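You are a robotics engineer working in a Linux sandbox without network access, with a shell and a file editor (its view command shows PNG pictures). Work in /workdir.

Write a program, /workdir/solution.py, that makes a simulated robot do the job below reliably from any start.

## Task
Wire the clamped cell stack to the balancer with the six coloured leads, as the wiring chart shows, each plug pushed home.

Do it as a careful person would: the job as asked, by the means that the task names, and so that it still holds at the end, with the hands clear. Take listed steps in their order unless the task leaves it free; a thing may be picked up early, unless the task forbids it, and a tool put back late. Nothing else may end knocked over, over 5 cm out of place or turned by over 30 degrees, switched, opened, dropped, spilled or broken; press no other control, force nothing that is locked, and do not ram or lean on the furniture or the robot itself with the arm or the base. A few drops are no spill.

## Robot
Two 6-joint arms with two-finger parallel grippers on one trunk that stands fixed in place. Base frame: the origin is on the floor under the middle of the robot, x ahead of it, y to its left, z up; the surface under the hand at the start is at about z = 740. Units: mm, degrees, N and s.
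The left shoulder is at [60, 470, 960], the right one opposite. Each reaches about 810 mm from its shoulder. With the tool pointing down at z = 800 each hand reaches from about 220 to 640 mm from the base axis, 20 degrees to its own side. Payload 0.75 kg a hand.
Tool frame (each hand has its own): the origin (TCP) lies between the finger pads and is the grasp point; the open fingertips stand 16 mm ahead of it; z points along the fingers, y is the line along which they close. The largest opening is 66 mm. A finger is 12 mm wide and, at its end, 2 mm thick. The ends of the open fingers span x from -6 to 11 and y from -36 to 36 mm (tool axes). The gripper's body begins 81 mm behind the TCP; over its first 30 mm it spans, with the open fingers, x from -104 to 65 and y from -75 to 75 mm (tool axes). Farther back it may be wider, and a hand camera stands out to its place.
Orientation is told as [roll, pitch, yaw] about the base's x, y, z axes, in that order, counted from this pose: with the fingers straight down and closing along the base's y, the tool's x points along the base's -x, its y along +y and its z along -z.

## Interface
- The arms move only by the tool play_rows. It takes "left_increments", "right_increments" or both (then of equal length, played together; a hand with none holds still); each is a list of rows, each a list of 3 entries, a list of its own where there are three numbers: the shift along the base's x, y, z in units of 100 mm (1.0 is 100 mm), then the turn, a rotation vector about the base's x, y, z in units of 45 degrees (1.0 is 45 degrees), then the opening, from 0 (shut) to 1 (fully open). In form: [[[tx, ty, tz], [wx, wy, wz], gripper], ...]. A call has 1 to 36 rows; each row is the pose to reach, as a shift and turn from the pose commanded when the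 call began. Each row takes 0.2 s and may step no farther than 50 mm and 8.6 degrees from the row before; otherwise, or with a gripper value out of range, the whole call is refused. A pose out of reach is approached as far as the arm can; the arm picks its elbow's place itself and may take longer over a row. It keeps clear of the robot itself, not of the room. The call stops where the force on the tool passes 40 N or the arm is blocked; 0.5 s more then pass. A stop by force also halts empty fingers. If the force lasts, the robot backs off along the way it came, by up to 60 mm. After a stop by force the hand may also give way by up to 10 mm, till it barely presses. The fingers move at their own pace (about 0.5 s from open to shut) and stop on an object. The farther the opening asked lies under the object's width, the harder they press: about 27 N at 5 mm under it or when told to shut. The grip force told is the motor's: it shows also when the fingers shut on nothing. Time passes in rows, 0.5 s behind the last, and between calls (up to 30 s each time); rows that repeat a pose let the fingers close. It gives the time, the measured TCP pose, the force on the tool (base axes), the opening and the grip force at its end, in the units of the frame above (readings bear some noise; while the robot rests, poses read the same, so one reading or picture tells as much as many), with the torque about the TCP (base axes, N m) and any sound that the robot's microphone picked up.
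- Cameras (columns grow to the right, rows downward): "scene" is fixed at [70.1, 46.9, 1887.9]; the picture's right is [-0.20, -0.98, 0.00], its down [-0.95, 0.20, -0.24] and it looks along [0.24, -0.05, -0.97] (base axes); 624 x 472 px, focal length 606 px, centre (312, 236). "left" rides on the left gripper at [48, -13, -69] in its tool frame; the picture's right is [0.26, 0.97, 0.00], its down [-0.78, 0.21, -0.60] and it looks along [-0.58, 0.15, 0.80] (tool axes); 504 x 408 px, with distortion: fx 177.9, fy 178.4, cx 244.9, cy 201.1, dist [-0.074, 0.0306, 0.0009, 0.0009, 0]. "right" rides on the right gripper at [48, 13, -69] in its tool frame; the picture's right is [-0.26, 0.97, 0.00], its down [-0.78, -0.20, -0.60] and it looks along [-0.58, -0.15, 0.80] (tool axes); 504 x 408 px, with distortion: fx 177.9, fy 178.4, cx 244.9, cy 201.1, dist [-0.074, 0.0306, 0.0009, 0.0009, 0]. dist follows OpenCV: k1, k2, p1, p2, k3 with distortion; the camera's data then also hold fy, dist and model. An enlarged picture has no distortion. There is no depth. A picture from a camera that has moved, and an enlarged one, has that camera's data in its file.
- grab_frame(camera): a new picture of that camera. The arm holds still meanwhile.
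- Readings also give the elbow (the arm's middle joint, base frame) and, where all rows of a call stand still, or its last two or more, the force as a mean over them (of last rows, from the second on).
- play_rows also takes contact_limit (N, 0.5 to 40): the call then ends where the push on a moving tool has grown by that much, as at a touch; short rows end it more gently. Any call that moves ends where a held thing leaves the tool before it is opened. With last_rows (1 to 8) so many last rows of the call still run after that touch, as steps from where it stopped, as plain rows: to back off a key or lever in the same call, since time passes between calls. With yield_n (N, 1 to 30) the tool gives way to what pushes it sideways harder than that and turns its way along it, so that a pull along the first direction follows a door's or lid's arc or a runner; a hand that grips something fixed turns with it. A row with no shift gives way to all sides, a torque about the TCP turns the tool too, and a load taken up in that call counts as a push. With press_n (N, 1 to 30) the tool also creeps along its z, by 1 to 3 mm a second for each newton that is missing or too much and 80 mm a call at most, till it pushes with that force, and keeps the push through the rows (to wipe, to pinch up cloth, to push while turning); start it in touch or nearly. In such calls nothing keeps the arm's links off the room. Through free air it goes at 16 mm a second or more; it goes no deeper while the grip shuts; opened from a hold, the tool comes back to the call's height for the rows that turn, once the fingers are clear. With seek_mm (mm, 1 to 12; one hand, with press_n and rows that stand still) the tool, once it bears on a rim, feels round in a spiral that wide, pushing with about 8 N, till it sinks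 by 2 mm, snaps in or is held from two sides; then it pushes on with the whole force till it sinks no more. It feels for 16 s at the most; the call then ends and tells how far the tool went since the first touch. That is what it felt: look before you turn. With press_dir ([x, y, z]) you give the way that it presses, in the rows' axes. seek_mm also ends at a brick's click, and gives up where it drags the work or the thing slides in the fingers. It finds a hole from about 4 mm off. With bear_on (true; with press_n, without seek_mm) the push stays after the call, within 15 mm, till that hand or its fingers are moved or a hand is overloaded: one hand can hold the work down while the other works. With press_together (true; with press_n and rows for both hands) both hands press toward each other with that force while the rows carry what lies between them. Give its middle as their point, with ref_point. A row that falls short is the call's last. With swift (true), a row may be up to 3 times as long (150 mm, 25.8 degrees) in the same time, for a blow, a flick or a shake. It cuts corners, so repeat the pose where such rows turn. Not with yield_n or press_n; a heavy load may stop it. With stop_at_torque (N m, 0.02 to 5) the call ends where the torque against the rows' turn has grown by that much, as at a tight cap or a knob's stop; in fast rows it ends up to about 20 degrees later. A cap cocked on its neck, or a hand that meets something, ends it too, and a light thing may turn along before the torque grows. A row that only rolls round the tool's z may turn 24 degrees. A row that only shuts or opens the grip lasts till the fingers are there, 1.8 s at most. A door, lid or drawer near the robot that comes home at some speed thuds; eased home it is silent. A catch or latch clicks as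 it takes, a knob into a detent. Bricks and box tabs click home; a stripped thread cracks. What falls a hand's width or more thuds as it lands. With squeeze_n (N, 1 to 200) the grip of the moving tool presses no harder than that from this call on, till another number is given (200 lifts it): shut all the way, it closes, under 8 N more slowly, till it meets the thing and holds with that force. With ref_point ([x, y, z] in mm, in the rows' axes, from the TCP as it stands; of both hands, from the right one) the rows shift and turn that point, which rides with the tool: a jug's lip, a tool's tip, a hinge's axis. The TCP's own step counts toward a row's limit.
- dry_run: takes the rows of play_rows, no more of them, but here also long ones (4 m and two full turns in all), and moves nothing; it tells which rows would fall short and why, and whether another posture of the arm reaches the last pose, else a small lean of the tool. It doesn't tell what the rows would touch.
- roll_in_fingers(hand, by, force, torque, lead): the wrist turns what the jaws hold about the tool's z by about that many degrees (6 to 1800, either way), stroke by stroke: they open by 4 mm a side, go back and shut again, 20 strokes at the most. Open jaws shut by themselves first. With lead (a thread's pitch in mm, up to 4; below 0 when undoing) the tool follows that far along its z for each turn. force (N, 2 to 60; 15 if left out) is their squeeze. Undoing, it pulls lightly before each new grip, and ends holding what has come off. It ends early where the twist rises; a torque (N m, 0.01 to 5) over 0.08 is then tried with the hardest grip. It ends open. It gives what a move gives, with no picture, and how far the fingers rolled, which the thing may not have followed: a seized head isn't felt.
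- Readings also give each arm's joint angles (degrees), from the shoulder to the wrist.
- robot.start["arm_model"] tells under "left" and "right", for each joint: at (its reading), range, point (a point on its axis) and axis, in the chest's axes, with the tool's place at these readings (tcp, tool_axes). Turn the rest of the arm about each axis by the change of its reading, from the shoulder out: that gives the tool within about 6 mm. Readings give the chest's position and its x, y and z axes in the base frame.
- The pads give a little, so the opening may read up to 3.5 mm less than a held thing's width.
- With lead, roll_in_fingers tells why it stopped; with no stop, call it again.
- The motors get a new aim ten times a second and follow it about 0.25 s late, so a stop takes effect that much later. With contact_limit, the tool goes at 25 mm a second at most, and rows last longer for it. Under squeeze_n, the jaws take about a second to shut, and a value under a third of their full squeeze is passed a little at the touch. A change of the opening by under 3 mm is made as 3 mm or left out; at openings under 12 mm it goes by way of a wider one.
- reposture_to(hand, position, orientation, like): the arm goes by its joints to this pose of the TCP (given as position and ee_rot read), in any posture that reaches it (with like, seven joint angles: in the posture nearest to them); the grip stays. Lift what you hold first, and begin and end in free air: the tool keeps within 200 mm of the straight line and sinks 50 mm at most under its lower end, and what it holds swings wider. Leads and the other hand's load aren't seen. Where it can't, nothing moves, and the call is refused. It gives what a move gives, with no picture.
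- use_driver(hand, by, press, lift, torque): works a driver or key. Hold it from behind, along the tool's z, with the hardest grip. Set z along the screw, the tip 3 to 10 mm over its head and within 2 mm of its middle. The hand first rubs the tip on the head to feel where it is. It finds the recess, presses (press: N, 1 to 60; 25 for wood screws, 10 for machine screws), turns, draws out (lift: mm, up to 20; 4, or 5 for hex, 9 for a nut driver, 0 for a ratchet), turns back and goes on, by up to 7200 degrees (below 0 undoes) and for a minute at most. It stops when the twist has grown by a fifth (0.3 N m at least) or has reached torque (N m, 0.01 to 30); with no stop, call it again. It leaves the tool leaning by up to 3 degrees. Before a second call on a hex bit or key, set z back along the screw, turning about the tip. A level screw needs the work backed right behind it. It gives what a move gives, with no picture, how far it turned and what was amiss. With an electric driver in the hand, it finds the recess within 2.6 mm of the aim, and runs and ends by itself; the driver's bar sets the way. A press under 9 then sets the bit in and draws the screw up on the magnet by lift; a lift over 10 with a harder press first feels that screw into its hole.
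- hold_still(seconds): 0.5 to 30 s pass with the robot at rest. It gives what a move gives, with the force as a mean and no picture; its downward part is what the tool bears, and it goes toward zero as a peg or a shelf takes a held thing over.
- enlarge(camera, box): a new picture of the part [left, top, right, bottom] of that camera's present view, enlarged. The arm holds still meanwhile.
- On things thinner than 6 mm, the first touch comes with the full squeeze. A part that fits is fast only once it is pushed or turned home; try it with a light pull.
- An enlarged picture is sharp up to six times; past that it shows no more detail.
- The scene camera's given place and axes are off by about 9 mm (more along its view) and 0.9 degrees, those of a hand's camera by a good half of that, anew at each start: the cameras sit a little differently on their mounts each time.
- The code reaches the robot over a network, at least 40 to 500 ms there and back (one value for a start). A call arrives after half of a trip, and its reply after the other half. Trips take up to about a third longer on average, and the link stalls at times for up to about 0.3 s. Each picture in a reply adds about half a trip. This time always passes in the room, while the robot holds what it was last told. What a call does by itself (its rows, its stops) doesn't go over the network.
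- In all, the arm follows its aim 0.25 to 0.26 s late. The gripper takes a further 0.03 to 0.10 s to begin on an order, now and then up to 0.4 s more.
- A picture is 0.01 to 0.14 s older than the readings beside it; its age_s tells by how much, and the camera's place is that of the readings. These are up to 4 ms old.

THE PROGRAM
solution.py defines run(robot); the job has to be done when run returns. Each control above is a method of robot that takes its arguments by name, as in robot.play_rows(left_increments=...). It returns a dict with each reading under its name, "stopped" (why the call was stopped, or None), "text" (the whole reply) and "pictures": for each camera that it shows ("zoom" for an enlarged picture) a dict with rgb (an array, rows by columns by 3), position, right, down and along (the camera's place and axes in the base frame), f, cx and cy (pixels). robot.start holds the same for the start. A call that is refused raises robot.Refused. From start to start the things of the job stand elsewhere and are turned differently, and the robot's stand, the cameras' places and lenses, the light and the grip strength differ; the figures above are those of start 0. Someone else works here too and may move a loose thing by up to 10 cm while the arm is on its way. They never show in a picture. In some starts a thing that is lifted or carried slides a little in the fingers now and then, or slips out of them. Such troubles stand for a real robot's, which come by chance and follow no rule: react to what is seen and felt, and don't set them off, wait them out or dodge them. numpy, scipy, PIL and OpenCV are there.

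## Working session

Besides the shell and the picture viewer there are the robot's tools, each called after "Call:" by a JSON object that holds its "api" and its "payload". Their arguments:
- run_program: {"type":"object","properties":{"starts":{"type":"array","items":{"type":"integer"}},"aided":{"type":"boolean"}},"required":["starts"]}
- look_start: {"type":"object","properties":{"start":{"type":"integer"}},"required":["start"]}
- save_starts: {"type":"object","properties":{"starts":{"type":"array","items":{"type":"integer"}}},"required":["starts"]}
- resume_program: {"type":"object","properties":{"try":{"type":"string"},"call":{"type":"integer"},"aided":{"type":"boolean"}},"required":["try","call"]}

Start 0 reads:
time_s: 0.0
left_position: [316.3, 159.3, 1058.7]
left_ee_rot: [1.0, 0.8, -0.1]
left_force: [0.3, -0.4, -0.2]
left_torque: [0.01, 0.01, 0.02]
left_opening: 66.0
left_gripper_force: 0.0
left_joint angles: [50.5, 9.4, 0.0, 78.3, 0.0, 93.6, 50.3]
left_elbow: [129.1, 386.9, 1246.1]
right_position: [335.7, -109.5, 1040.6]
right_ee_rot: [-1.0, 0.7, 0.2]
right_force: [1.1, -0.6, -0.2]
right_torque: [-0.02, -0.01, -0.02]
right_opening: 66.0
right_gripper_force: 0.2
right_joint angles: [52.6, 20.0, 0.0, 66.4, 0.0, 94.8, 52.3]
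right_elbow: [156.2, -343.8, 1221.0]
chest position: [-0.1, 0.0, 959.9]
chest axes: [[1.0, 0.0, 0.0], [0.0, 1.0, 0.0], [0.0, 0.0, 1.0]]
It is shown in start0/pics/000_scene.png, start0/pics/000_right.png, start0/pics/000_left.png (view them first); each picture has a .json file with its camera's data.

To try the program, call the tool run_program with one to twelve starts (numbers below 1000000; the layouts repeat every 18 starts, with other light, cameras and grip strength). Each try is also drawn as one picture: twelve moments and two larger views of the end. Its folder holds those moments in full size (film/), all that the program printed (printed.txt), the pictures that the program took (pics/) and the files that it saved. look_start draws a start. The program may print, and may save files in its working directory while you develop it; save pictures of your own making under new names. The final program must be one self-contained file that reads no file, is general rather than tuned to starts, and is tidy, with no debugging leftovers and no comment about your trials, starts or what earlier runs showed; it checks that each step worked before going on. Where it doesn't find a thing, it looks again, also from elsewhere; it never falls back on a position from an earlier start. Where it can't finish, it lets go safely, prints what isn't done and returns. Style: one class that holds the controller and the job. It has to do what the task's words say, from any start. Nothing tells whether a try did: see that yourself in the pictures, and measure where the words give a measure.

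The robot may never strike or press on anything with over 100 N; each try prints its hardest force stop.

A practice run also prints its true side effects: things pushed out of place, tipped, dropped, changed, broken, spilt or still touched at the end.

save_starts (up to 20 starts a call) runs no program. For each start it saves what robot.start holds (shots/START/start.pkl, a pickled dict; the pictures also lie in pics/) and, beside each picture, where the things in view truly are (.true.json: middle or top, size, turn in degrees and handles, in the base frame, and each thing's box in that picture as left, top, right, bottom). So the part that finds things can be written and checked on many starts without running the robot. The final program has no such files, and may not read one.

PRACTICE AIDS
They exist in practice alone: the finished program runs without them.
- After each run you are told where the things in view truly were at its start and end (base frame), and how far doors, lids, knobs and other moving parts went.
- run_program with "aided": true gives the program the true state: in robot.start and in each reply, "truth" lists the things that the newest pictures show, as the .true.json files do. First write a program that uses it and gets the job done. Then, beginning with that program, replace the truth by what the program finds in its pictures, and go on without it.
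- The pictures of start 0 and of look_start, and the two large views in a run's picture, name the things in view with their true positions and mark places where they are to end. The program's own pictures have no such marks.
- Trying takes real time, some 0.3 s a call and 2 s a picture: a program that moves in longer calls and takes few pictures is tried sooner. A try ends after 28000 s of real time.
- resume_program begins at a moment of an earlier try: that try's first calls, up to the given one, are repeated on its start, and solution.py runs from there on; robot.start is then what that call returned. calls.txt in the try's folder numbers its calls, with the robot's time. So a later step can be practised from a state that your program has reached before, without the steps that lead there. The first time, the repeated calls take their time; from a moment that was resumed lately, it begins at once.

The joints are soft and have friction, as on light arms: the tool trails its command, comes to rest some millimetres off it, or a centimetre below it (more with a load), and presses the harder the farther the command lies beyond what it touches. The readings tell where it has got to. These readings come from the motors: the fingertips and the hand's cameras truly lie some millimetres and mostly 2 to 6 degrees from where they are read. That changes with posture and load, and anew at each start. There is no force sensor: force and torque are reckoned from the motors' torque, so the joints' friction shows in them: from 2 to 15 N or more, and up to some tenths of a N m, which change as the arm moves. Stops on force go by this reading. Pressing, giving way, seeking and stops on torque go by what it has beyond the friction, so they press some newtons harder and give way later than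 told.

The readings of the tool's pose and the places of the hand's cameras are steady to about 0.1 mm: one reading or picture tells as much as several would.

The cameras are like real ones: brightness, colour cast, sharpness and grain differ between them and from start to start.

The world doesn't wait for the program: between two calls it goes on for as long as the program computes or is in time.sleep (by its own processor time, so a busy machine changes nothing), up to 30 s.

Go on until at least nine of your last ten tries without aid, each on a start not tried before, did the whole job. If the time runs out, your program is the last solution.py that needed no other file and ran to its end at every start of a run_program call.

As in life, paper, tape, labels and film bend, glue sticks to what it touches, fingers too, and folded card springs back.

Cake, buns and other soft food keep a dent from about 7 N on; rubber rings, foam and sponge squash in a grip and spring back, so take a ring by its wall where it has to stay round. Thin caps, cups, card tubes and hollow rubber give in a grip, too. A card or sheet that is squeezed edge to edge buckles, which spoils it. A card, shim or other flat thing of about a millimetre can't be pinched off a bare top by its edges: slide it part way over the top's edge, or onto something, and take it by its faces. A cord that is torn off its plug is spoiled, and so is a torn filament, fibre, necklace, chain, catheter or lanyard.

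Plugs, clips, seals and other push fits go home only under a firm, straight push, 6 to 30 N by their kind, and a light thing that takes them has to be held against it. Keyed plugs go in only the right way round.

```bash
cd /workdir; ls -laR . | head -50; cat start0/pics/*.json; nproc; python3 -c "import cv2, scipy, numpy; print(cv2.__version__, scipy.__version__, numpy.__version__)"
```

```text
.:
total 16
drwxr-xr-x  4 agent agent 4096 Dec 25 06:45 .
drwxr-xr-x 22 root  root  4096 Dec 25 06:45 ..
drwxr-xr-x  2 agent agent 4096 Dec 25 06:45 pics
drwxr-xr-x  3 agent agent 4096 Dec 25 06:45 start0

./pics:
total 8
drwxr-xr-x 2 agent agent 4096 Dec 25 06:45 .
drwxr-xr-x 4 agent agent 4096 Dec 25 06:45 ..

./start0:
total 12
drwxr-xr-x 3 agent agent 4096 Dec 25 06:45 .
drwxr-xr-x 4 agent agent 4096 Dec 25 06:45 ..
drwxr-xr-x 2 agent agent 4096 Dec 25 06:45 pics

./start0/pics:
total 1052
drwxr-xr-x 2 agent agent   4096 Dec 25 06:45 .
drwxr-xr-x 3 agent agent   4096 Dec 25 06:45 ..
-rw-r--r-- 1 agent agent    272 Jan  1  1970 000_left.json
-rw-r--r-- 1 agent agent 342421 Jan  1  1970 000_left.png
-rw-r--r-- 1 agent agent    275 Jan  1  1970 000_right.json
-rw-r--r-- 1 agent agent 309102 Jan  1  1970 000_right.png
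-rw-r--r-- 1 agent agent    195 Jan  1  1970 000_scene.json
-rw-r--r-- 1 agent agent 397575 Jan  1  1970 000_scene.png
{"position": [269.3, 146.2, 1127.7], "right": [-0.2535, 0.9671, 0.0194], "down": [0.784, 0.1936, 0.5898], "along": [0.5666, 0.1647, -0.8073], "f": 177.9, "cx": 244.9, "cy": 201.1, "fy": 178.4, "dist": [-0.074, 0.0306, 0.0009, 0.0009, 0], "model": "radial", "age_s": 0.028}{"position": [289.3, -94.3, 1110.2], "right": [0.2525, 0.9673, -0.0207], "down": [0.7833, -0.1919, 0.5914], "along": [0.5681, -0.1656, -0.8061], "f": 177.9, "cx": 244.9, "cy": 201.1, "fy": 178.4, "dist": [-0.074, 0.0306, 0.0009, 0.0009, 0], "model": "radial", "age_s": 0.039}{"position": [70.1, 46.9, 1887.9], "right": [-0.2031, -0.9792, 0.0], "down": [-0.9494, 0.1969, -0.2446], "along": [0.2395, -0.0497, -0.9696], "f": 606.3, "cx": 312.0, "cy": 236.0, "age_s": 0.061}2
4.12.0 1.16.1 2.3.5
```

View /workdir/start0/pics/000_scene.png

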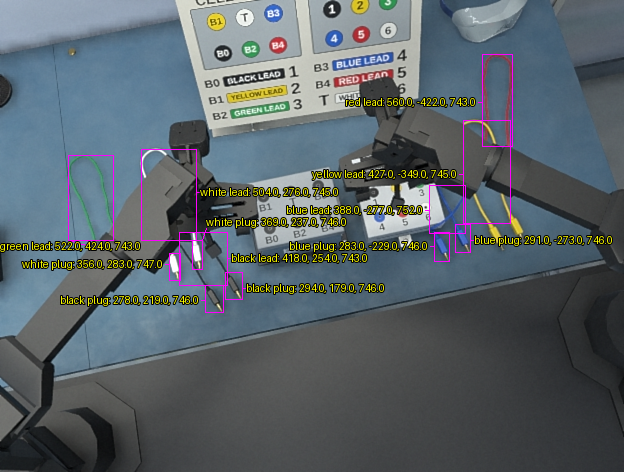

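View /workdir/start0/pics/000_right.png

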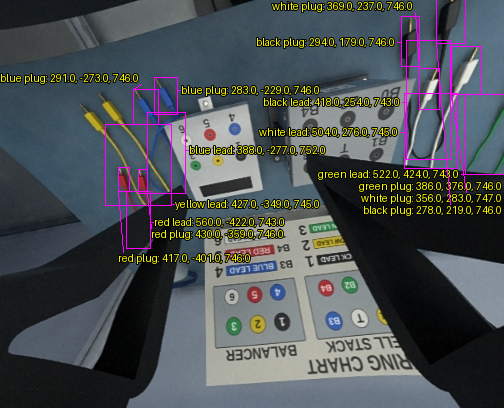

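View /workdir/start0/pics/000_left.png

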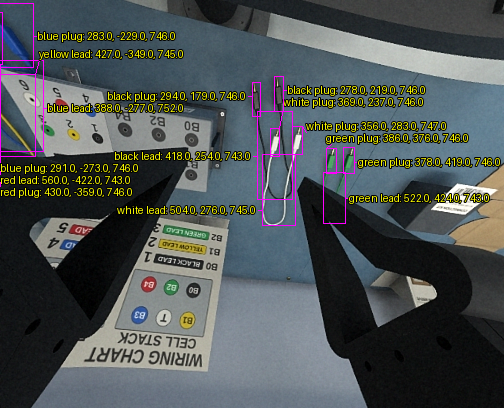

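Call:
{"api": "save_starts", "payload": {"starts": [0,1,2,3,4,5,6,7,8,9,10,11,12,13,14,15,16,17]}}

```text
shots/0: start.pkl, pics/000_scene.true.json, pics/000_right.true.json, pics/000_left.true.json
shots/1: start.pkl, pics/000_scene.true.json, pics/000_right.true.json, pics/000_left.true.json
shots/2: start.pkl, pics/000_scene.true.json, pics/000_right.true.json, pics/000_left.true.json
shots/3: start.pkl, pics/000_scene.true.json, pics/000_right.true.json, pics/000_left.true.json
shots/4: start.pkl, pics/000_scene.true.json, pics/000_right.true.json, pics/000_left.true.json
shots/5: start.pkl, pics/000_scene.true.json, pics/000_right.true.json, pics/000_left.true.json
shots/6: start.pkl, pics/000_scene.true.json, pics/000_right.true.json, pics/000_left.true.json
shots/7: start.pkl, pics/000_scene.true.json, pics/000_right.true.json, pics/000_left.true.json
shots/8: start.pkl, pics/000_scene.true.json, pics/000_right.true.json, pics/000_left.true.json
shots/9: start.pkl, pics/000_scene.true.json, pics/000_right.true.json, pics/000_left.true.json
shots/10: start.pkl, pics/000_scene.true.json, pics/000_right.true.json, pics/000_left.true.json
shots/11: start.pkl, pics/000_scene.true.json, pics/000_right.true.json, pics/000_left.true.json
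shots/12: start.pkl, pics/000_scene.true.json, pics/000_right.true.json, pics/000_left.true.json
shots/13: start.pkl, pics/000_scene.true.json, pics/000_right.true.json, pics/000_left.true.json
shots/14: start.pkl, pics/000_scene.true.json, pics/000_right.true.json, pics/000_left.true.json
shots/15: start.pkl, pics/000_scene.true.json, pics/000_right.true.json, pics/000_left.true.json
shots/16: start.pkl, pics/000_scene.true.json, pics/000_right.true.json, pics/000_left.true.json
shots/17: start.pkl, pics/000_scene.true.json, pics/000_right.true.json, pics/000_left.true.json
```

```bash
cd /workdir; ls -R shots/0; cat shots/0/pics/000_scene.true.json; echo; cat shots/0/pics/000_right.true.json; echo; python3 -c "
import pickle
d=pickle.load(open('shots/0/start.pkl','rb'))
for k,v in d.items():
    if k=='pictures':
        for c,p in v.items(): print(c,{a:(b if a!='rgb' else b.shape) for a,b in p.items()})
    else: print(k,':',v)
"; free -g; pip list 2>/dev/null
```

```text
shots/0:
pics
start.pkl

shots/0/pics:
000_left.json
000_left.png
000_left.true.json
000_right.json
000_right.png
000_right.true.json
000_scene.json
000_scene.png
000_scene.true.json
{"time_s": 0.0, "things": [{"name": "green lead", "centre": [522.0, 424.0, 743.0], "corners": [[405.0, 425.0, 746.0], [413.0, 381.0, 746.0], [620.0, 424.0, 742.0], [611.0, 461.0, 742.0]], "top_z": 746.0, "box": [68, 155, 113, 240]}, {"name": "green plug", "centre": [378.0, 419.0, 746.0], "size": [13.0, 13.0, 60.0], "yaw": -80.0, "tilt": 90, "foot_top_z": [740.0, 753.0]}, {"name": "green plug", "centre": [386.0, 376.0, 746.0], "size": [13.0, 13.0, 60.0], "yaw": -80.0, "tilt": 90, "foot_top_z": [740.0, 753.0]}, {"name": "white lead", "centre": [504.0, 276.0, 745.0], "corners": [[384.0, 286.0, 747.0], [397.0, 237.0, 746.0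], [602.0, 278.0, 742.0], [591.0, 315.0, 742.0]], "top_z": 747.0, "box": [141, 149, 196, 240]}, {"name": "white plug", "centre": [356.0, 283.0, 747.0], "size": [13.0, 13.0, 60.0], "yaw": -84.0, "tilt": 90, "foot_top_z": [740.0, 753.0], "box": [169, 253, 180, 280]}, {"name": "white plug", "centre": [369.0, 237.0, 746.0], "size": [13.0, 13.0, 60.0], "yaw": -89.0, "tilt": 90, "foot_top_z": [740.0, 753.0], "box": [192, 240, 202, 269]}, {"name": "black lead", "centre": [418.0, 254.0, 743.0], "corners": [[304.0, 230.0, 746.0], [321.0, 188.0, 746.0], [512.0, 277.0, 742.0], [495.0, 311.0, 742.0]], "top_z": 746.0, "box": [179, 232, 227, 285]}, {"name": "black plug", "centre": [278.0, 219.0, 746.0], "size": [13.0, 13.0, 60.0], "yaw": -68.0, "tilt": 90, "foot_top_z": [740.0, 753.0], "box": [205, 285, 223, 312]}, {"name": "black plug", "centre": [294.0, 179.0, 746.0], "size": [13.0, 13.0, 60.0], "yaw": -71.0, "tilt": 90, "foot_top_z": [740.0, 753.0], "box": [225, 272, 242, 299]}, {"name": "blue lead", "centre": [388.0, -277.0, 752.0], "corners": [[319.0, -268.0, 747.0], [452.0, -339.0, 743.0], [472.0, -290.0, 742.0], [319.0, -213.0, 765.0]], "top_z": 788.0, "box": [429, 185, 465, 233]}, {"name": "blue plug", "centre": [283.0, -229.0, 746.0], "size": [13.0, 13.0, 60.0], "yaw": -79.0, "tilt": 90, "foot_top_z": [740.0, 753.0], "box": [434, 232, 449, 261]}, {"name": "blue plug", "centre": [291.0, -273.0, 746.0], "size": [13.0, 13.0, 60.0], "yaw": -80.0, "tilt": 90, "foot_top_z": [740.0, 753.0], "box": [455, 224, 470, 252]}, {"name": "red lead", "centre": [560.0, -422.0, 743.0], "corners": [[444.0, -409.0, 746.0], [644.0, -470.0, 742.0], [661.0, -438.0, 742.0], [457.0, -367.0, 746.0]], "top_z": 746.0, "box": [482, 54, 512, 146]}, {"name": "red plug", "centre": [430.0, -359.0, 746.0], "size":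 [13.0, 13.0, 60.0], "yaw": -107.0, "tilt": 90, "foot_top_z": [740.0, 753.0]}, {"name": "red plug", "centre": [417.0, -401.0, 746.0], "size": [13.0, 13.0, 60.0], "yaw": -107.0, "tilt": 90, "foot_top_z": [740.0, 753.0]}, {"name": "yellow lead", "centre": [427.0, -349.0, 745.0], "corners": [[309.0, -332.0, 747.0], [317.0, -375.0, 746.0], [519.0, -375.0, 746.0], [511.0, -319.0, 743.0]], "top_z": 750.0, "box": [463, 120, 510, 223]}]}
{"time_s": 0.0, "things": [{"name": "green lead", "centre": [522.0, 424.0, 743.0], "corners": [[405.0, 425.0, 746.0], [413.0, 381.0, 746.0], [620.0, 424.0, 742.0], [611.0, 461.0, 742.0]], "top_z": 746.0, "box": [465, 94, 518, 174]}, {"name": "green plug", "centre": [378.0, 419.0, 746.0], "size": [13.0, 13.0, 60.0], "yaw": -80.0, "tilt": 90, "foot_top_z": [740.0, 753.0]}, {"name": "green plug", "centre": [386.0, 376.0, 746.0], "size": [13.0, 13.0, 60.0], "yaw": -80.0, "tilt": 90, "foot_top_z": [740.0, 753.0], "box": [510, 70, 522, 95]}, {"name": "white lead", "centre": [504.0, 276.0, 745.0], "corners": [[384.0, 286.0, 747.0], [397.0, 237.0, 746.0], [602.0, 278.0, 742.0], [591.0, 315.0, 742.0]], "top_z": 747.0, "box": [404, 93, 457, 168]}, {"name": "white plug", "centre": [356.0, 283.0, 747.0], "size": [13.0, 13.0, 60.0], "yaw": -84.0, "tilt": 90, "foot_top_z": [740.0, 753.0], "box": [451, 46, 481, 94]}, {"name": "white plug", "centre": [369.0, 237.0, 746.0], "size": [13.0, 13.0, 60.0], "yaw": -89.0, "tilt": 90, "foot_top_z": [740.0, 753.0], "box": [419, 68, 439, 109]}, {"name": "black lead", "centre": [418.0, 254.0, 743.0], "corners": [[304.0, 230.0, 746.0], [321.0, 188.0, 746.0], [512.0, 277.0, 742.0], [495.0, 311.0, 742.0]], "top_z": 746.0, "box": [406, 40, 450, 159]}, {"name": "black plug", "centre": [278.0, 219.0, 746.0], "size": [13.0, 13.0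, 60.0], "yaw": -68.0, "tilt": 90, "foot_top_z": [740.0, 753.0], "box": [436, -20, 465, 43]}, {"name": "black plug", "centre": [294.0, 179.0, 746.0], "size": [13.0, 13.0, 60.0], "yaw": -71.0, "tilt": 90, "foot_top_z": [740.0, 753.0], "box": [401, 16, 419, 66]}, {"name": "blue lead", "centre": [388.0, -277.0, 752.0], "corners": [[319.0, -268.0, 747.0], [452.0, -339.0, 743.0], [472.0, -290.0, 742.0], [319.0, -213.0, 765.0]], "top_z": 788.0, "box": [147, 112, 185, 193]}, {"name": "blue plug", "centre": [283.0, -229.0, 746.0], "size": [13.0, 13.0, 60.0], "yaw": -79.0, "tilt": 90, "foot_top_z": [740.0, 753.0], "box": [154, 77, 177, 114]}, {"name": "blue plug", "centre": [291.0, -273.0, 746.0], "size": [13.0, 13.0, 60.0], "yaw": -80.0, "tilt": 90, "foot_top_z": [740.0, 753.0], "box": [133, 89, 158, 124]}, {"name": "red lead", "centre": [560.0, -422.0, 743.0], "corners": [[444.0, -409.0, 746.0], [644.0, -470.0, 742.0], [661.0, -438.0, 742.0], [457.0, -367.0, 746.0]], "top_z": 746.0, "box": [126, 191, 150, 248]}, {"name": "red plug", "centre": [430.0, -359.0, 746.0], "size": [13.0, 13.0, 60.0], "yaw": -107.0, "tilt": 90, "foot_top_z": [740.0, 753.0], "box": [138, 169, 147, 193]}, {"name": "red plug", "centre": [417.0, -401.0, 746.0], "size": [13.0, 13.0, 60.0], "yaw": -107.0, "tilt": 90, "foot_top_z": [740.0, 753.0], "box": [118, 167, 129, 191]}, {"name": "yellow lead", "centre": [427.0, -349.0, 745.0], "corners": [[309.0, -332.0, 747.0], [317.0, -375.0, 746.0], [519.0, -375.0, 746.0], [511.0, -319.0, 743.0]], "top_z": 750.0, "box": [105, 124, 171, 205]}]}
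stopped : None
text : time_s: 0.0
left_position: [316.3, 159.3, 1058.7]
left_ee_rot: [1.0, 0.8, -0.1]
left_force: [0.3, -0.4, -0.2]
left_torque: [0.01, 0.01, 0.02]
left_opening: 66.0
left_gripper_force: 0.0
left_joint angles: [50.5, 9.4, 0.0, 78.3, 0.0, 93.6, 50.3]
left_elbow: [129.1, 386.9, 1246.1]
right_position: [335.7, -109.5, 1040.6]
right_ee_rot: [-1.0, 0.7, 0.2]
right_force: [1.1, -0.6, -0.2]
right_torque: [-0.02, -0.01, -0.02]
right_opening: 66.0
right_gripper_force: 0.2
right_joint angles: [52.6, 20.0, 0.0, 66.4, 0.0, 94.8, 52.3]
right_elbow: [156.2, -343.8, 1221.0]
chest position: [-0.1, 0.0, 959.9]
chest axes: [[1.0, 0.0, 0.0], [0.0, 1.0, 0.0], [0.0, 0.0, 1.0]]
time_s : 0.0
left_position : [316.3, 159.3, 1058.7]
left_ee_rot : [1.0, 0.8, -0.1]
left_force : [0.3, -0.4, -0.2]
left_torque : [0.01, 0.01, 0.02]
left_opening : 66.0
left_gripper_force : 0.0
left_joint angles : [50.5, 9.4, 0.0, 78.3, 0.0, 93.6, 50.3]
left_elbow : [129.1, 386.9, 1246.1]
right_position : [335.7, -109.5, 1040.6]
right_ee_rot : [-1.0, 0.7, 0.2]
right_force : [1.1, -0.6, -0.2]
right_torque : [-0.02, -0.01, -0.02]
right_opening : 66.0
right_gripper_force : 0.2
right_joint angles : [52.6, 20.0, 0.0, 66.4, 0.0, 94.8, 52.3]
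right_elbow : [156.2, -343.8, 1221.0]
chest position : [-0.1, 0.0, 959.9]
chest axes : [[1.0, 0.0, 0.0], [0.0, 1.0, 0.0], [0.0, 0.0, 1.0]]
scene {'position': array([  70.1,   46.9, 1887.9]), 'right': array([-0.2031, -0.9792,  0.    ]), 'down': array([-0.9494,  0.1969, -0.2446]), 'along': array([ 0.2395, -0.0497, -0.9696]), 'f': 606.3, 'cx': 312.0, 'cy': 236.0, 'age_s': 0.061, 'rgb': (472, 624, 3)}
right {'position': array([ 289.3,  -94.3, 1110.2]), 'right': array([ 0.2525,  0.9673, -0.0207]), 'down': array([ 0.7833, -0.1919,  0.5914]), 'along': array([ 0.5681, -0.1656, -0.8061]), 'f': 177.9, 'cx': 244.9, 'cy': 201.1, 'fy': 178.4, 'dist': array([-0.074 ,  0.0306,  0.0009,  0.0009,  0.    ]), 'model': 'radial', 'age_s': 0.039, 'rgb': (408, 504, 3)}
left {'position': array([ 269.3,  146.2, 1127.7]), 'right': array([-0.2535,  0.9671,  0.0194]), 'down': array([0.784 , 0.1936, 0.5898]), 'along': array([ 0.5666,  0.1647, -0.8073]), 'f': 177.9, 'cx': 244.9, 'cy': 201.1, 'fy': 178.4, 'dist': array([-0.074 ,  0.0306,  0.0009,  0.0009,  0.    ]), 'model': 'radial', 'age_s': 0.028, 'rgb': (408, 504, 3)}
arm_model : {'left': {'at': [50.49, 9.39, 0.0, 78.29, 0.02, 93.62, 50.32], 'range': [[-175.0, 175.0], [-104.0, 70.0], [0.0, 0.0], [2.0, 178.0], [-175.0, 175.0], [-105.0, 126.0], [-175.0, 175.0]], 'point': [[60.0, 470.0, -48.0], [60.0, 470.0, 0.0], [60.0, 470.0, 0.0], [128.5, 386.9, 286.3], [255.7, 232.8, 294.4], [319.2, 155.7, 298.4], [317.7, 157.5, 193.7]], 'axis': [[0.0, 0.0, -1.0], [0.7715, 0.6362, 0.0], [0.0, 0.0, 0.0], [0.7715, 0.6362, 0.0], [-0.6357, 0.7708, -0.0405], [0.7715, 0.6362, -0.0004], [0.0147, -0.0173, 0.9997]], 'slides': [False, False, False, False, False, False, False], 'tcp': [316.4, 159.1, 98.7], 'tool_axes': [[-0.9999, 0.002, 0.0139], [0.0022, 0.9998, 0.0172], [-0.0139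, 0.0173, -0.9998]]}, 'right': {'at': [52.62, 20.05, 0.0, 66.38, -0.02, 94.83, 52.34], 'range': [[-175.0, 175.0], [-104.0, 70.0], [0.0, 0.0], [2.0, 178.0], [-175.0, 175.0], [-105.0, 126.0], [-175.0, 175.0]], 'point': [[60.0, -470.0, -48.1], [60.0, -470.0, 0.0], [60.0, -470.0, 0.0], [156.4, -343.8, 261.4], [277.6, -185.2, 273.9], [338.2, -105.9, 280.1], [336.8, -107.7, 175.4]], 'axis': [[0.0, 0.0, 1.0], [-0.7946, 0.6071, 0.0], [0.0, 0.0, 0.0], [-0.7946, 0.6071, 0.0], [0.6059, 0.7931, 0.0623], [-0.7946, 0.6071, -0.0003], [-0.0131, -0.0177, -0.9998]], 'slides': [False, False, False, False, False, False, False], 'tcp': [335.6, -109.4, 80.4], 'tool_axes': [[-0.9999, -0.0039, 0.0124], [-0.0042, 0.9998, -0.0177], [-0.0123, -0.0177, -0.9998]]}}
               total        used        free      shared  buff/cache   available
Mem:               3           0           3           0           0           3
Swap:              0           0           0
```

```bash
cd /workdir; mkdir -p tmp; python3 -c "
from PIL import Image
for g in range(3):
    W=Image.new('RGB',(624*3,472*2))
    for i in range(6):
        W.paste(Image.open(f'shots/{g*6+i}/pics/000_scene.png'),(624*(i%3),472*(i//3)))
    W.save(f'tmp/sheet{g}.png')
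"
```

```text
(no output)
```

View /workdir/tmp/sheet0.png

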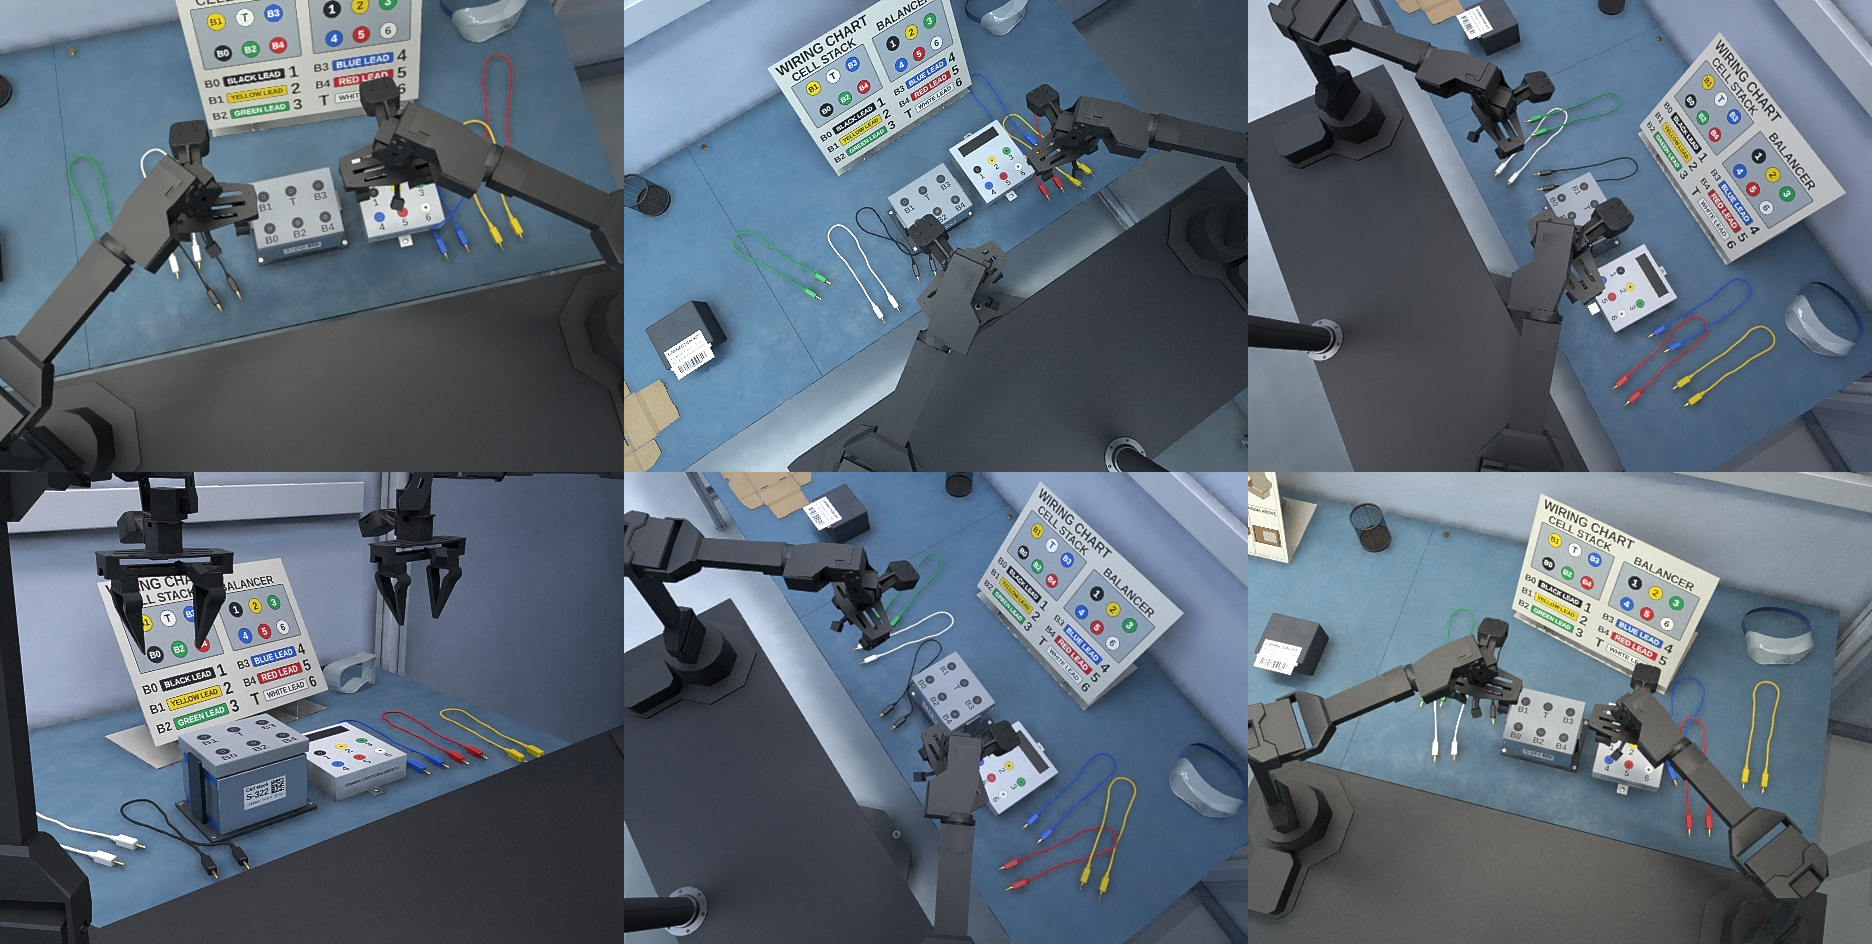

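View /workdir/tmp/sheet1.png

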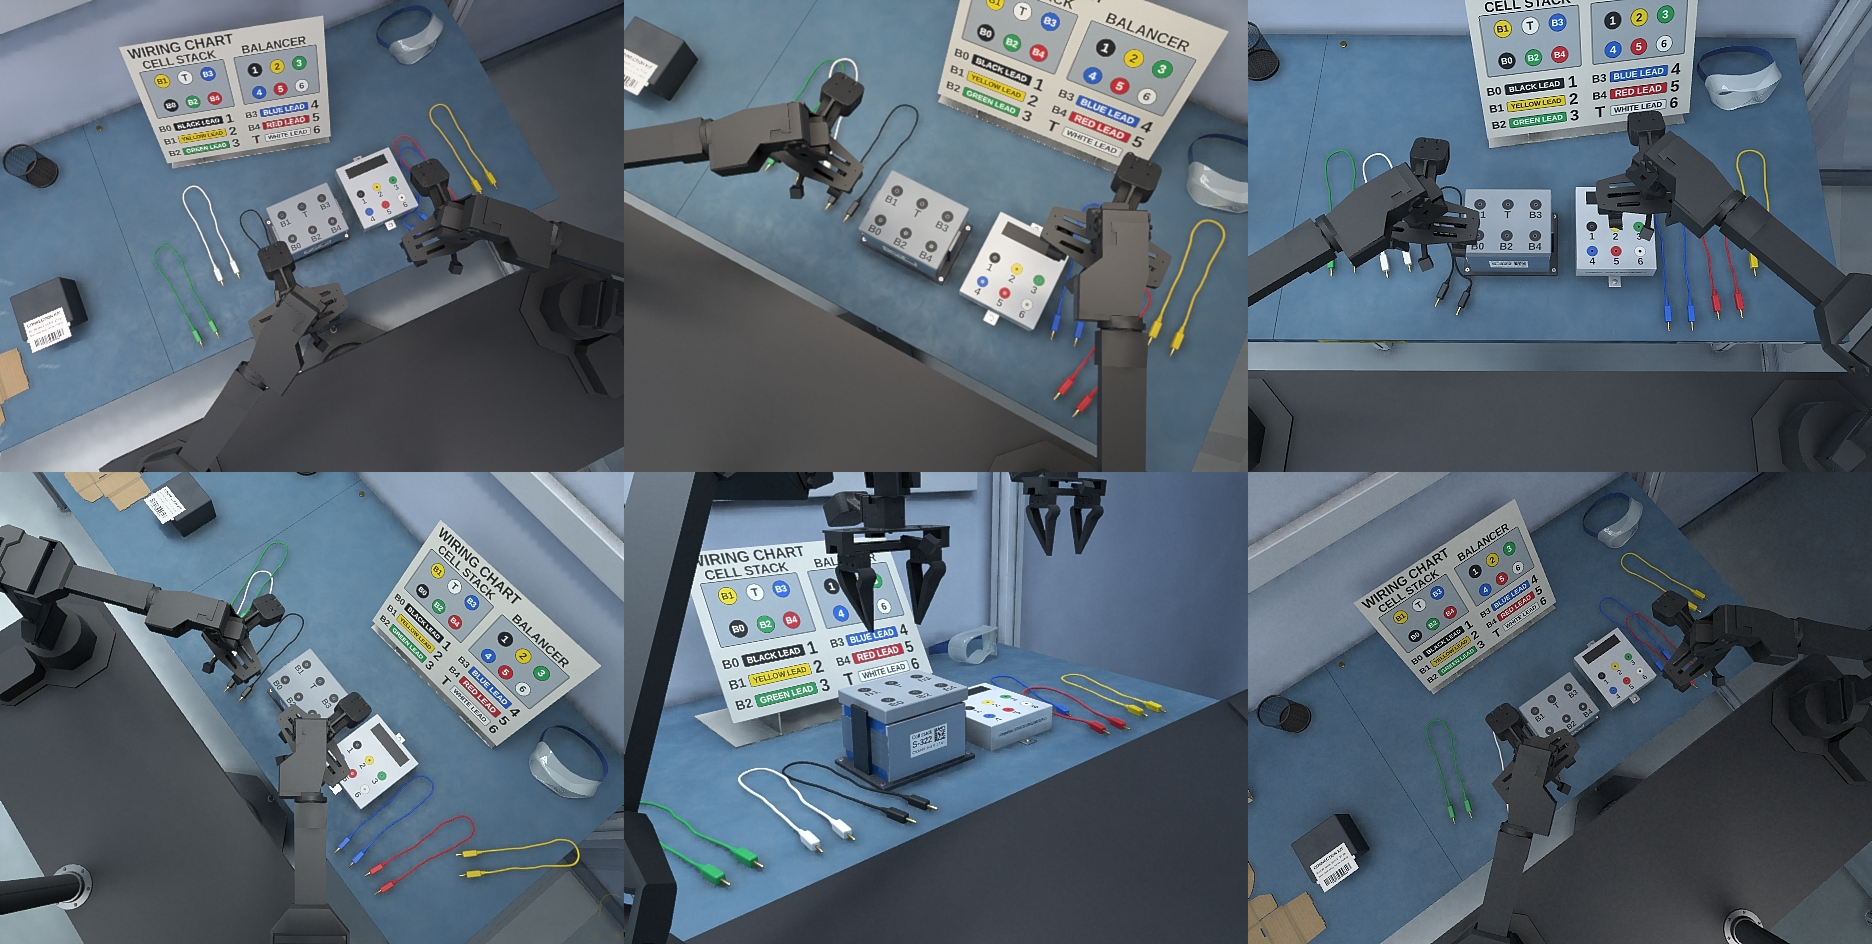

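View /workdir/tmp/sheet2.png

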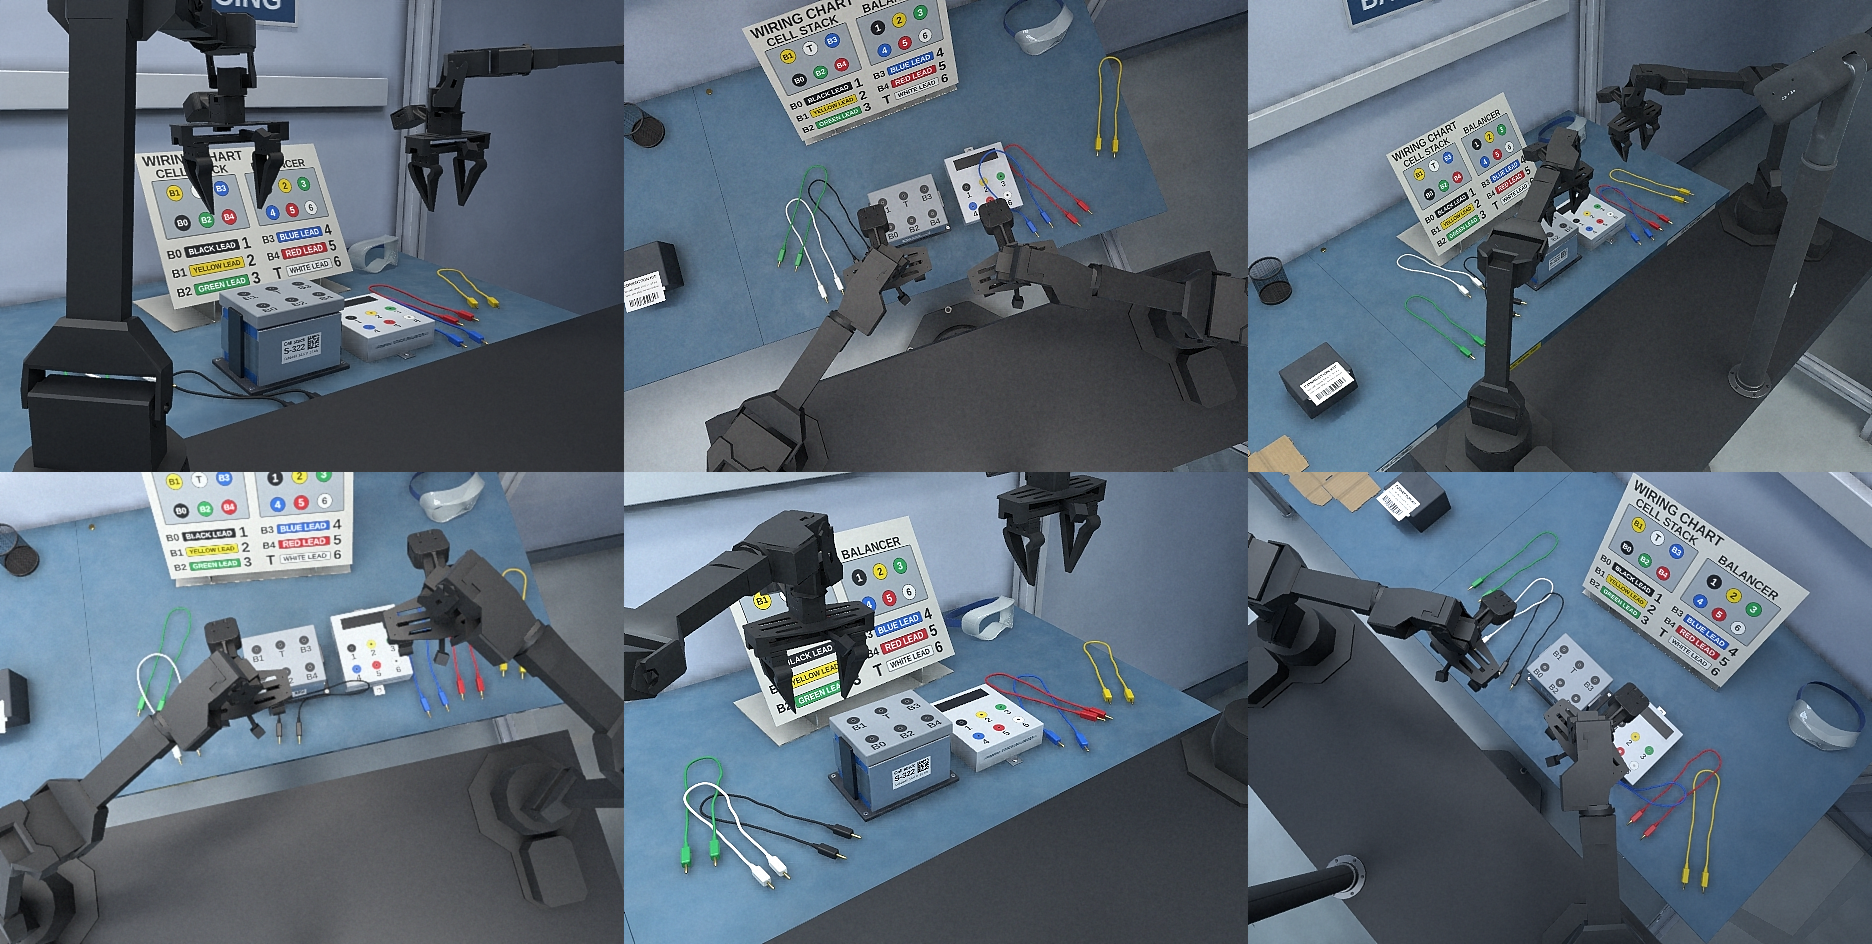

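```bash
cd /workdir; python3 -c "
import json,pickle,numpy as np
for s in range(18):
    d=pickle.load(open(f'shots/{s}/start.pkl','rb'))
    th={}
    for c in ('scene','left','right'):
        for t in json.load(open(f'shots/{s}/pics/000_{c}.true.json'))['things']:
            th[(t['name'],tuple(t.get('centre',t.get('top',[0]))))]=t
    p=d['pictures']['scene']
    print(s,'scene',p['position'],p['f'],p['rgb'].shape,'L',d['left_position'],'R',d['right_position'],d['chest position'],d['arm_model']['left']['point'][0], d['pictures']['left']['f'],d['pictures']['left']['cx'],d['pictures']['left']['rgb'].shape)
    print('    ',' '.join(f\"{k[0].split()[0][:3]}({k[1][0]:.0f},{k[1][1]:.0f},{k[1][2]:.0f}|{t['yaw']:.0f},{t['tilt']})\" for k,t in sorted(th.items()) if 'plug' in k[0]))
    print('    ',[ (k,t) for k,t in th.items() if 'plug' not in k[0] and 'lead' not in k[0]])
"
```

```text
0 scene [  70.1   46.9 1887.9] 606.3 (472, 624, 3) L [316.3, 159.3, 1058.7] R [335.7, -109.5, 1040.6] [-0.1, 0.0, 959.9] [60.0, 470.0, -48.0] 177.9 244.9 (408, 504, 3)
     bla(278,219,746|-68,90) bla(294,179,746|-71,90) blu(283,-229,746|-79,90) blu(291,-273,746|-80,90) gre(378,419,746|-80,90) gre(386,376,746|-80,90) red(417,-401,746|-107,90) red(430,-359,746|-107,90) whi(356,283,747|-84,90) whi(369,237,746|-89,90)
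     []
1 scene [ 251.1  189.  1868.8] 454.8 (472, 624, 3) L [270.8, 103.0, 1086.6] R [371.9, -189.3, 1014.4] [-0.0, 0.0, 959.9] [60.0, 470.0, -48.0] 177.9 244.9 (408, 504, 3)
     bla(370,105,746|-107,90) bla(384,147,746|-107,90) blu(494,-253,746|-79,90) blu(503,-296,746|-79,90) gre(479,390,746|-64,90) gre(498,351,746|-64,90) red(371,-284,746|-94,90) red(374,-241,746|-94,90) whi(349,234,746|-89,90) whi(349,278,746|-89,90)
     []
2 scene [ 222.9 -304.2 1834.7] 449.1 (472, 624, 3) L [325.8, 139.6, 1041.1] R [308.5, -172.8, 1109.9] [0.2, -0.1, 960.0] [60.0, 470.0, -48.0] 177.9 244.9 (408, 504, 3)
     bla(410,116,746|-108,90) bla(423,158,746|-108,90) blu(470,-335,746|-87,90) blu(485,-384,746|-91,90) gre(467,271,747|-98,89) gre(474,315,747|-98,89) red(333,-393,746|-79,90) red(342,-436,746|-79,90) whi(323,223,746|-66,90) whi(341,183,746|-66,90)
     []
3 scene [-349.5  503.  1261.6] 648.4 (472, 624, 3) L [355.5, 220.3, 1052.9] R [323.4, -142.8, 1043.3] [-0.0, -0.1, 960.2] [60.0, 470.0, -48.0] 177.9 244.9 (408, 504, 3)
     bla(318,161,746|-97,90) bla(323,204,746|-97,90) blu(378,-269,746|-91,90) blu(379,-225,746|-91,90) gre(312,396,746|-90,90) gre(312,440,746|-90,90) red(364,-354,746|-96,90) red(368,-310,746|-96,90) whi(415,312,746|-60,90) whi(437,273,746|-60,90)
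     []
4 scene [ 211.  -248.4 1866.5] 488.7 (472, 624, 3) L [359.1, 214.4, 1045.4] R [338.0, -99.5, 1013.4] [-0.1, 0.1, 960.0] [60.0, 470.0, -48.0] 177.9 244.9 (408, 504, 3)
     bla(354,168,746|-81,90) bla(361,124,746|-81,90) blu(484,-240,746|-83,90) blu(490,-284,746|-83,90) gre(483,408,746|-67,90) gre(500,367,746|-67,90) red(376,-332,746|-102,90) red(385,-290,746|-102,90) whi(389,309,746|-98,90) whi(395,352,746|-98,90)
     []
5 scene [ -70.8 -102.4 2171.1] 648.4 (472, 624, 3) L [326.9, 134.6, 1046.9] R [321.1, -146.0, 1014.0] [0.1, -0.2, 960.1] [60.0, 470.0, -48.0] 177.9 244.9 (408, 504, 3)
     bla(415,169,746|-72,90) bla(417,215,746|-74,90) blu(372,-267,746|-58,90) blu(395,-305,746|-59,90) gre(415,337,746|-93,90) gre(427,293,746|-91,90) red(272,-323,746|-76,90) red(282,-366,746|-76,90) whi(294,271,746|-75,90) whi(305,229,746|-75,90)
     []
6 scene [ 267.1   78.7 1849.7] 443.2 (472, 624, 3) L [276.9, 85.5, 1072.4] R [305.5, -179.0, 1091.4] [0.1, -0.1, 959.9] [60.0, 470.0, -48.0] 177.9 244.9 (408, 504, 3)
     bla(348,80,746|-106,90) bla(360,122,746|-106,90) blu(366,-265,746|-62,90) blu(386,-305,746|-64,90) gre(352,336,746|-83,90) gre(357,293,746|-83,90) red(369,-360,746|-80,90) red(377,-404,746|-80,90) whi(469,234,746|-89,90) whi(470,190,746|-89,90)
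     []
7 scene [ 169.5 -233.1 1862.5] 589.3 (472, 624, 3) L [345.4, 72.1, 1013.0] R [394.5, -339.5, 1072.0] [-0.0, 0.0, 960.1] [60.0, 470.0, -48.1] 177.9 244.9 (408, 504, 3)
     bla(372,69,746|-95,90) bla(376,112,746|-95,90) blu(356,-376,746|-79,90) blu(364,-419,746|-79,90) gre(390,259,746|-93,90) gre(397,303,746|-97,90) red(249,-481,746|-105,90) red(261,-439,746|-105,90) whi(401,199,746|-83,90) whi(421,157,746|-74,90)
     []
8 scene [  26.4  -46.9 1820.5] 588.0 (472, 624, 3) L [328.0, 131.1, 1013.7] R [373.6, -185.9, 1014.7] [0.1, -0.2, 959.9] [60.0, 470.0, -48.0] 177.9 244.9 (408, 504, 3)
     bla(321,122,746|-112,90) bla(337,163,746|-112,90) blu(295,-306,746|-89,90) blu(295,-262,746|-89,90) gre(397,382,746|-80,90) gre(404,339,746|-80,90) red(315,-355,746|-85,90) red(319,-399,746|-85,90) whi(393,278,746|-74,90) whi(405,236,746|-74,90)
     []
9 scene [ 237.8 -246.8 1933. ] 501.3 (472, 624, 3) L [329.1, 129.0, 1014.3] R [334.4, -110.7, 1013.9] [-0.0, -0.1, 959.9] [60.0, 470.0, -48.1] 177.9 244.9 (408, 504, 3)
     bla(316,195,746|-74,90) bla(328,152,746|-74,90) blu(297,-275,746|-82,90) blu(303,-319,746|-82,90) gre(417,361,746|-64,90) gre(434,321,746|-67,90) red(314,-406,746|-97,90) red(320,-362,746|-97,90) whi(339,290,746|-61,90) whi(367,255,746|-64,90)
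     []
10 scene [-245.7  493.6 1165.9] 648.4 (472, 624, 3) L [349.4, 49.0, 1012.0] R [413.6, -332.0, 1057.2] [0.1, -0.1, 960.1] [60.0, 470.0, -48.1] 177.9 244.9 (408, 504, 3)
     bla(347,53,746|-78,90) bla(356,10,746|-78,90) blu(456,-412,746|-112,90) blu(473,-371,746|-112,90) gre(377,290,746|-79,90) gre(385,247,746|-79,90) red(350,-434,746|-105,90) red(361,-391,746|-105,90) whi(365,128,746|-93,90) whi(368,172,746|-93,90)
     []
11 scene [ 236.7  183.9 1876.3] 432.4 (472, 624, 3) L [314.4, 162.5, 1087.2] R [309.1, -173.0, 1111.1] [-0.0, 0.1, 960.1] [60.0, 470.0, -48.1] 177.9 244.9 (408, 504, 3)
     bla(317,132,746|-103,90) bla(327,174,746|-103,90) blu(390,-276,746|-90,90) blu(404,-313,746|-90,90) gre(389,359,746|-107,90) gre(402,401,746|-107,90) red(311,-315,746|-81,90) red(319,-359,746|-84,90) whi(306,234,746|-114,90) whi(324,274,746|-114,90)
     []
12 scene [-376.   581.6 1183.7] 641.6 (472, 624, 3) L [365.5, 202.9, 1034.6] R [322.1, -144.1, 1014.3] [0.1, -0.1, 960.0] [60.0, 470.0, -48.0] 177.9 244.9 (408, 504, 3)
     bla(296,147,746|-85,90) bla(300,103,746|-85,90) blu(343,-267,746|-102,90) blu(352,-224,746|-102,90) gre(378,366,746|-102,90) gre(387,410,746|-99,90) red(425,-288,746|-87,90) red(427,-331,746|-87,90) whi(456,310,747|-64,89) whi(475,272,747|-62,90)
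     []
13 scene [ 274.9   45.3 1921.9] 473.0 (472, 624, 3) L [338.4, 102.9, 1013.5] R [273.0, -94.3, 1067.9] [-0.1, -0.0, 960.1] [60.0, 470.0, -48.0] 177.9 244.9 (408, 504, 3)
     bla(410,192,746|-76,90) bla(420,149,746|-74,90) blu(365,-250,746|-75,90) blu(377,-293,746|-75,90) gre(469,330,746|-122,90) gre(493,368,747|-122,90) red(354,-355,746|-62,90) red(375,-394,746|-62,90) whi(375,295,746|-83,90) whi(380,252,746|-83,90)
     []
14 scene [-509.4  871.1 1986.2] 648.4 (472, 624, 3) L [274.2, 94.7, 1075.4] R [294.2, -197.4, 1092.1] [-0.1, -0.1, 960.1] [60.0, 470.0, -48.0] 177.9 244.9 (408, 504, 3)
     bla(361,177,746|-64,90) bla(380,137,746|-64,90) blu(297,-305,746|-111,90) blu(313,-264,746|-111,90) gre(344,332,746|-88,90) gre(346,289,746|-88,90) red(305,-390,746|-92,90) red(306,-346,746|-92,90) whi(501,164,746|-94,90) whi(504,208,746|-94,90)
     []
15 scene [  85.7  -39.7 1845.5] 500.9 (472, 624, 3) L [288.4, 13.4, 1050.3] R [313.6, -277.5, 1134.9] [0.0, 0.1, 960.0] [60.0, 470.0, -48.1] 177.9 244.9 (408, 504, 3)
     bla(307,-68,746|-100,90) bla(315,-25,746|-100,90) blu(304,-357,746|-83,90) blu(309,-401,746|-83,90) gre(421,225,746|-115,90) gre(439,265,746|-115,90) red(323,-490,746|-95,90) red(327,-446,746|-95,90) whi(315,204,746|-78,90) whi(324,161,746|-78,90)
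     []
16 scene [-290.7  341.9 1416.4] 635.0 (472, 624, 3) L [342.2, 85.4, 1013.1] R [277.1, -220.8, 1128.6] [-0.0, -0.0, 960.0] [60.0, 470.0, -48.1] 177.9 244.9 (408, 504, 3)
     bla(342,100,746|-61,90) bla(366,63,746|-60,90) blu(330,-398,746|-114,90) blu(367,-363,746|-96,90) gre(437,237,747|-106,89) gre(447,275,746|-106,90) red(379,-490,746|-73,90) red(381,-470,747|-64,89) whi(351,198,746|-80,90) whi(356,172,746|-82,90)
     []
17 scene [ 214.  -223.3 1885.4] 480.1 (472, 624, 3) L [277.4, 82.0, 1056.6] R [309.5, -171.3, 1080.5] [-0.0, 0.0, 959.8] [60.0, 470.0, -48.1] 177.9 244.9 (408, 504, 3)
     bla(352,135,746|-74,90) bla(354,90,746|-73,90) blu(297,-207,746|-89,90) blu(298,-251,746|-89,90) gre(454,307,746|-94,90) gre(458,351,746|-94,90) red(330,-392,746|-92,90) red(331,-348,746|-93,90) whi(348,256,746|-93,90) whi(361,220,746|-91,90)
     []
```

Call:
{"api": "look_start", "payload": {"start": 16}}

```text
time_s: 0.0
left_position: [342.2, 85.4, 1013.1]
left_ee_rot: [1.0, 0.8, -0.3]
left_force: [0.1, -0.6, 0.4]
left_torque: [0.04, -0.01, 0.0]
left_opening: 65.9
left_gripper_force: 0.0
left_joint angles: [53.7, 25.2, 0.0, 63.4, 0.1, 92.7, 53.4]
left_elbow: [168.1, 324.1, 1206.2]
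right_position: [277.1, -220.8, 1128.6]
right_ee_rot: [-0.8, 0.7, 0.2]
right_force: [-0.7, -0.3, -0.6]
right_torque: [-0.02, 0.02, 0.01]
right_opening: 65.9
right_gripper_force: 0.1
right_joint angles: [48.9, -3.4, 0.0, 80.8, 0.0, 103.6, 48.7]
right_elbow: [87.0, -438.9, 1263.3]
chest position: [-0.0, -0.0, 960.0]
chest axes: [[1.0, 0.0, 0.0], [0.0, 1.0, 0.0], [0.0, 0.0, 1.0]]
pictures: runs/002_start16/pics/000_scene.png, runs/002_start16/pics/000_right.png, runs/002_start16/pics/000_left.png
```

View /workdir/runs/002_start16/pics/000_scene.png

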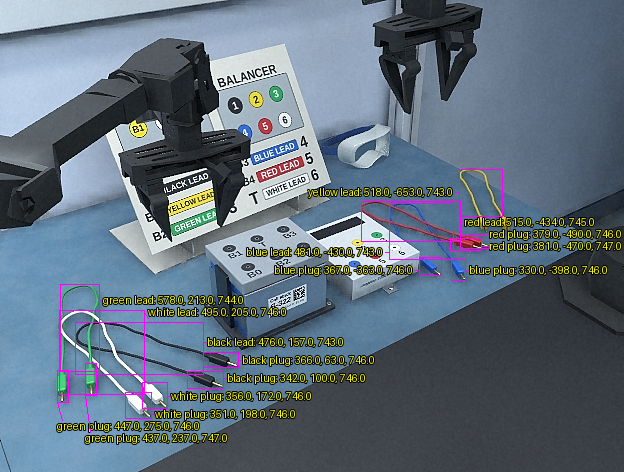

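```bash
cd /workdir; python3 -c "
from PIL import Image
W=Image.new('RGB',(504*4,408*3))
for i,s in enumerate([1,3,7,10,13,15]):
    for j,c in enumerate(['left','right']):
        k=i*2+j
        W.paste(Image.open(f'shots/{s}/pics/000_{c}.png'),(504*(k%4),408*(k//4)))
W.save('tmp/hands.png')
"
```

```text
(no output)
```

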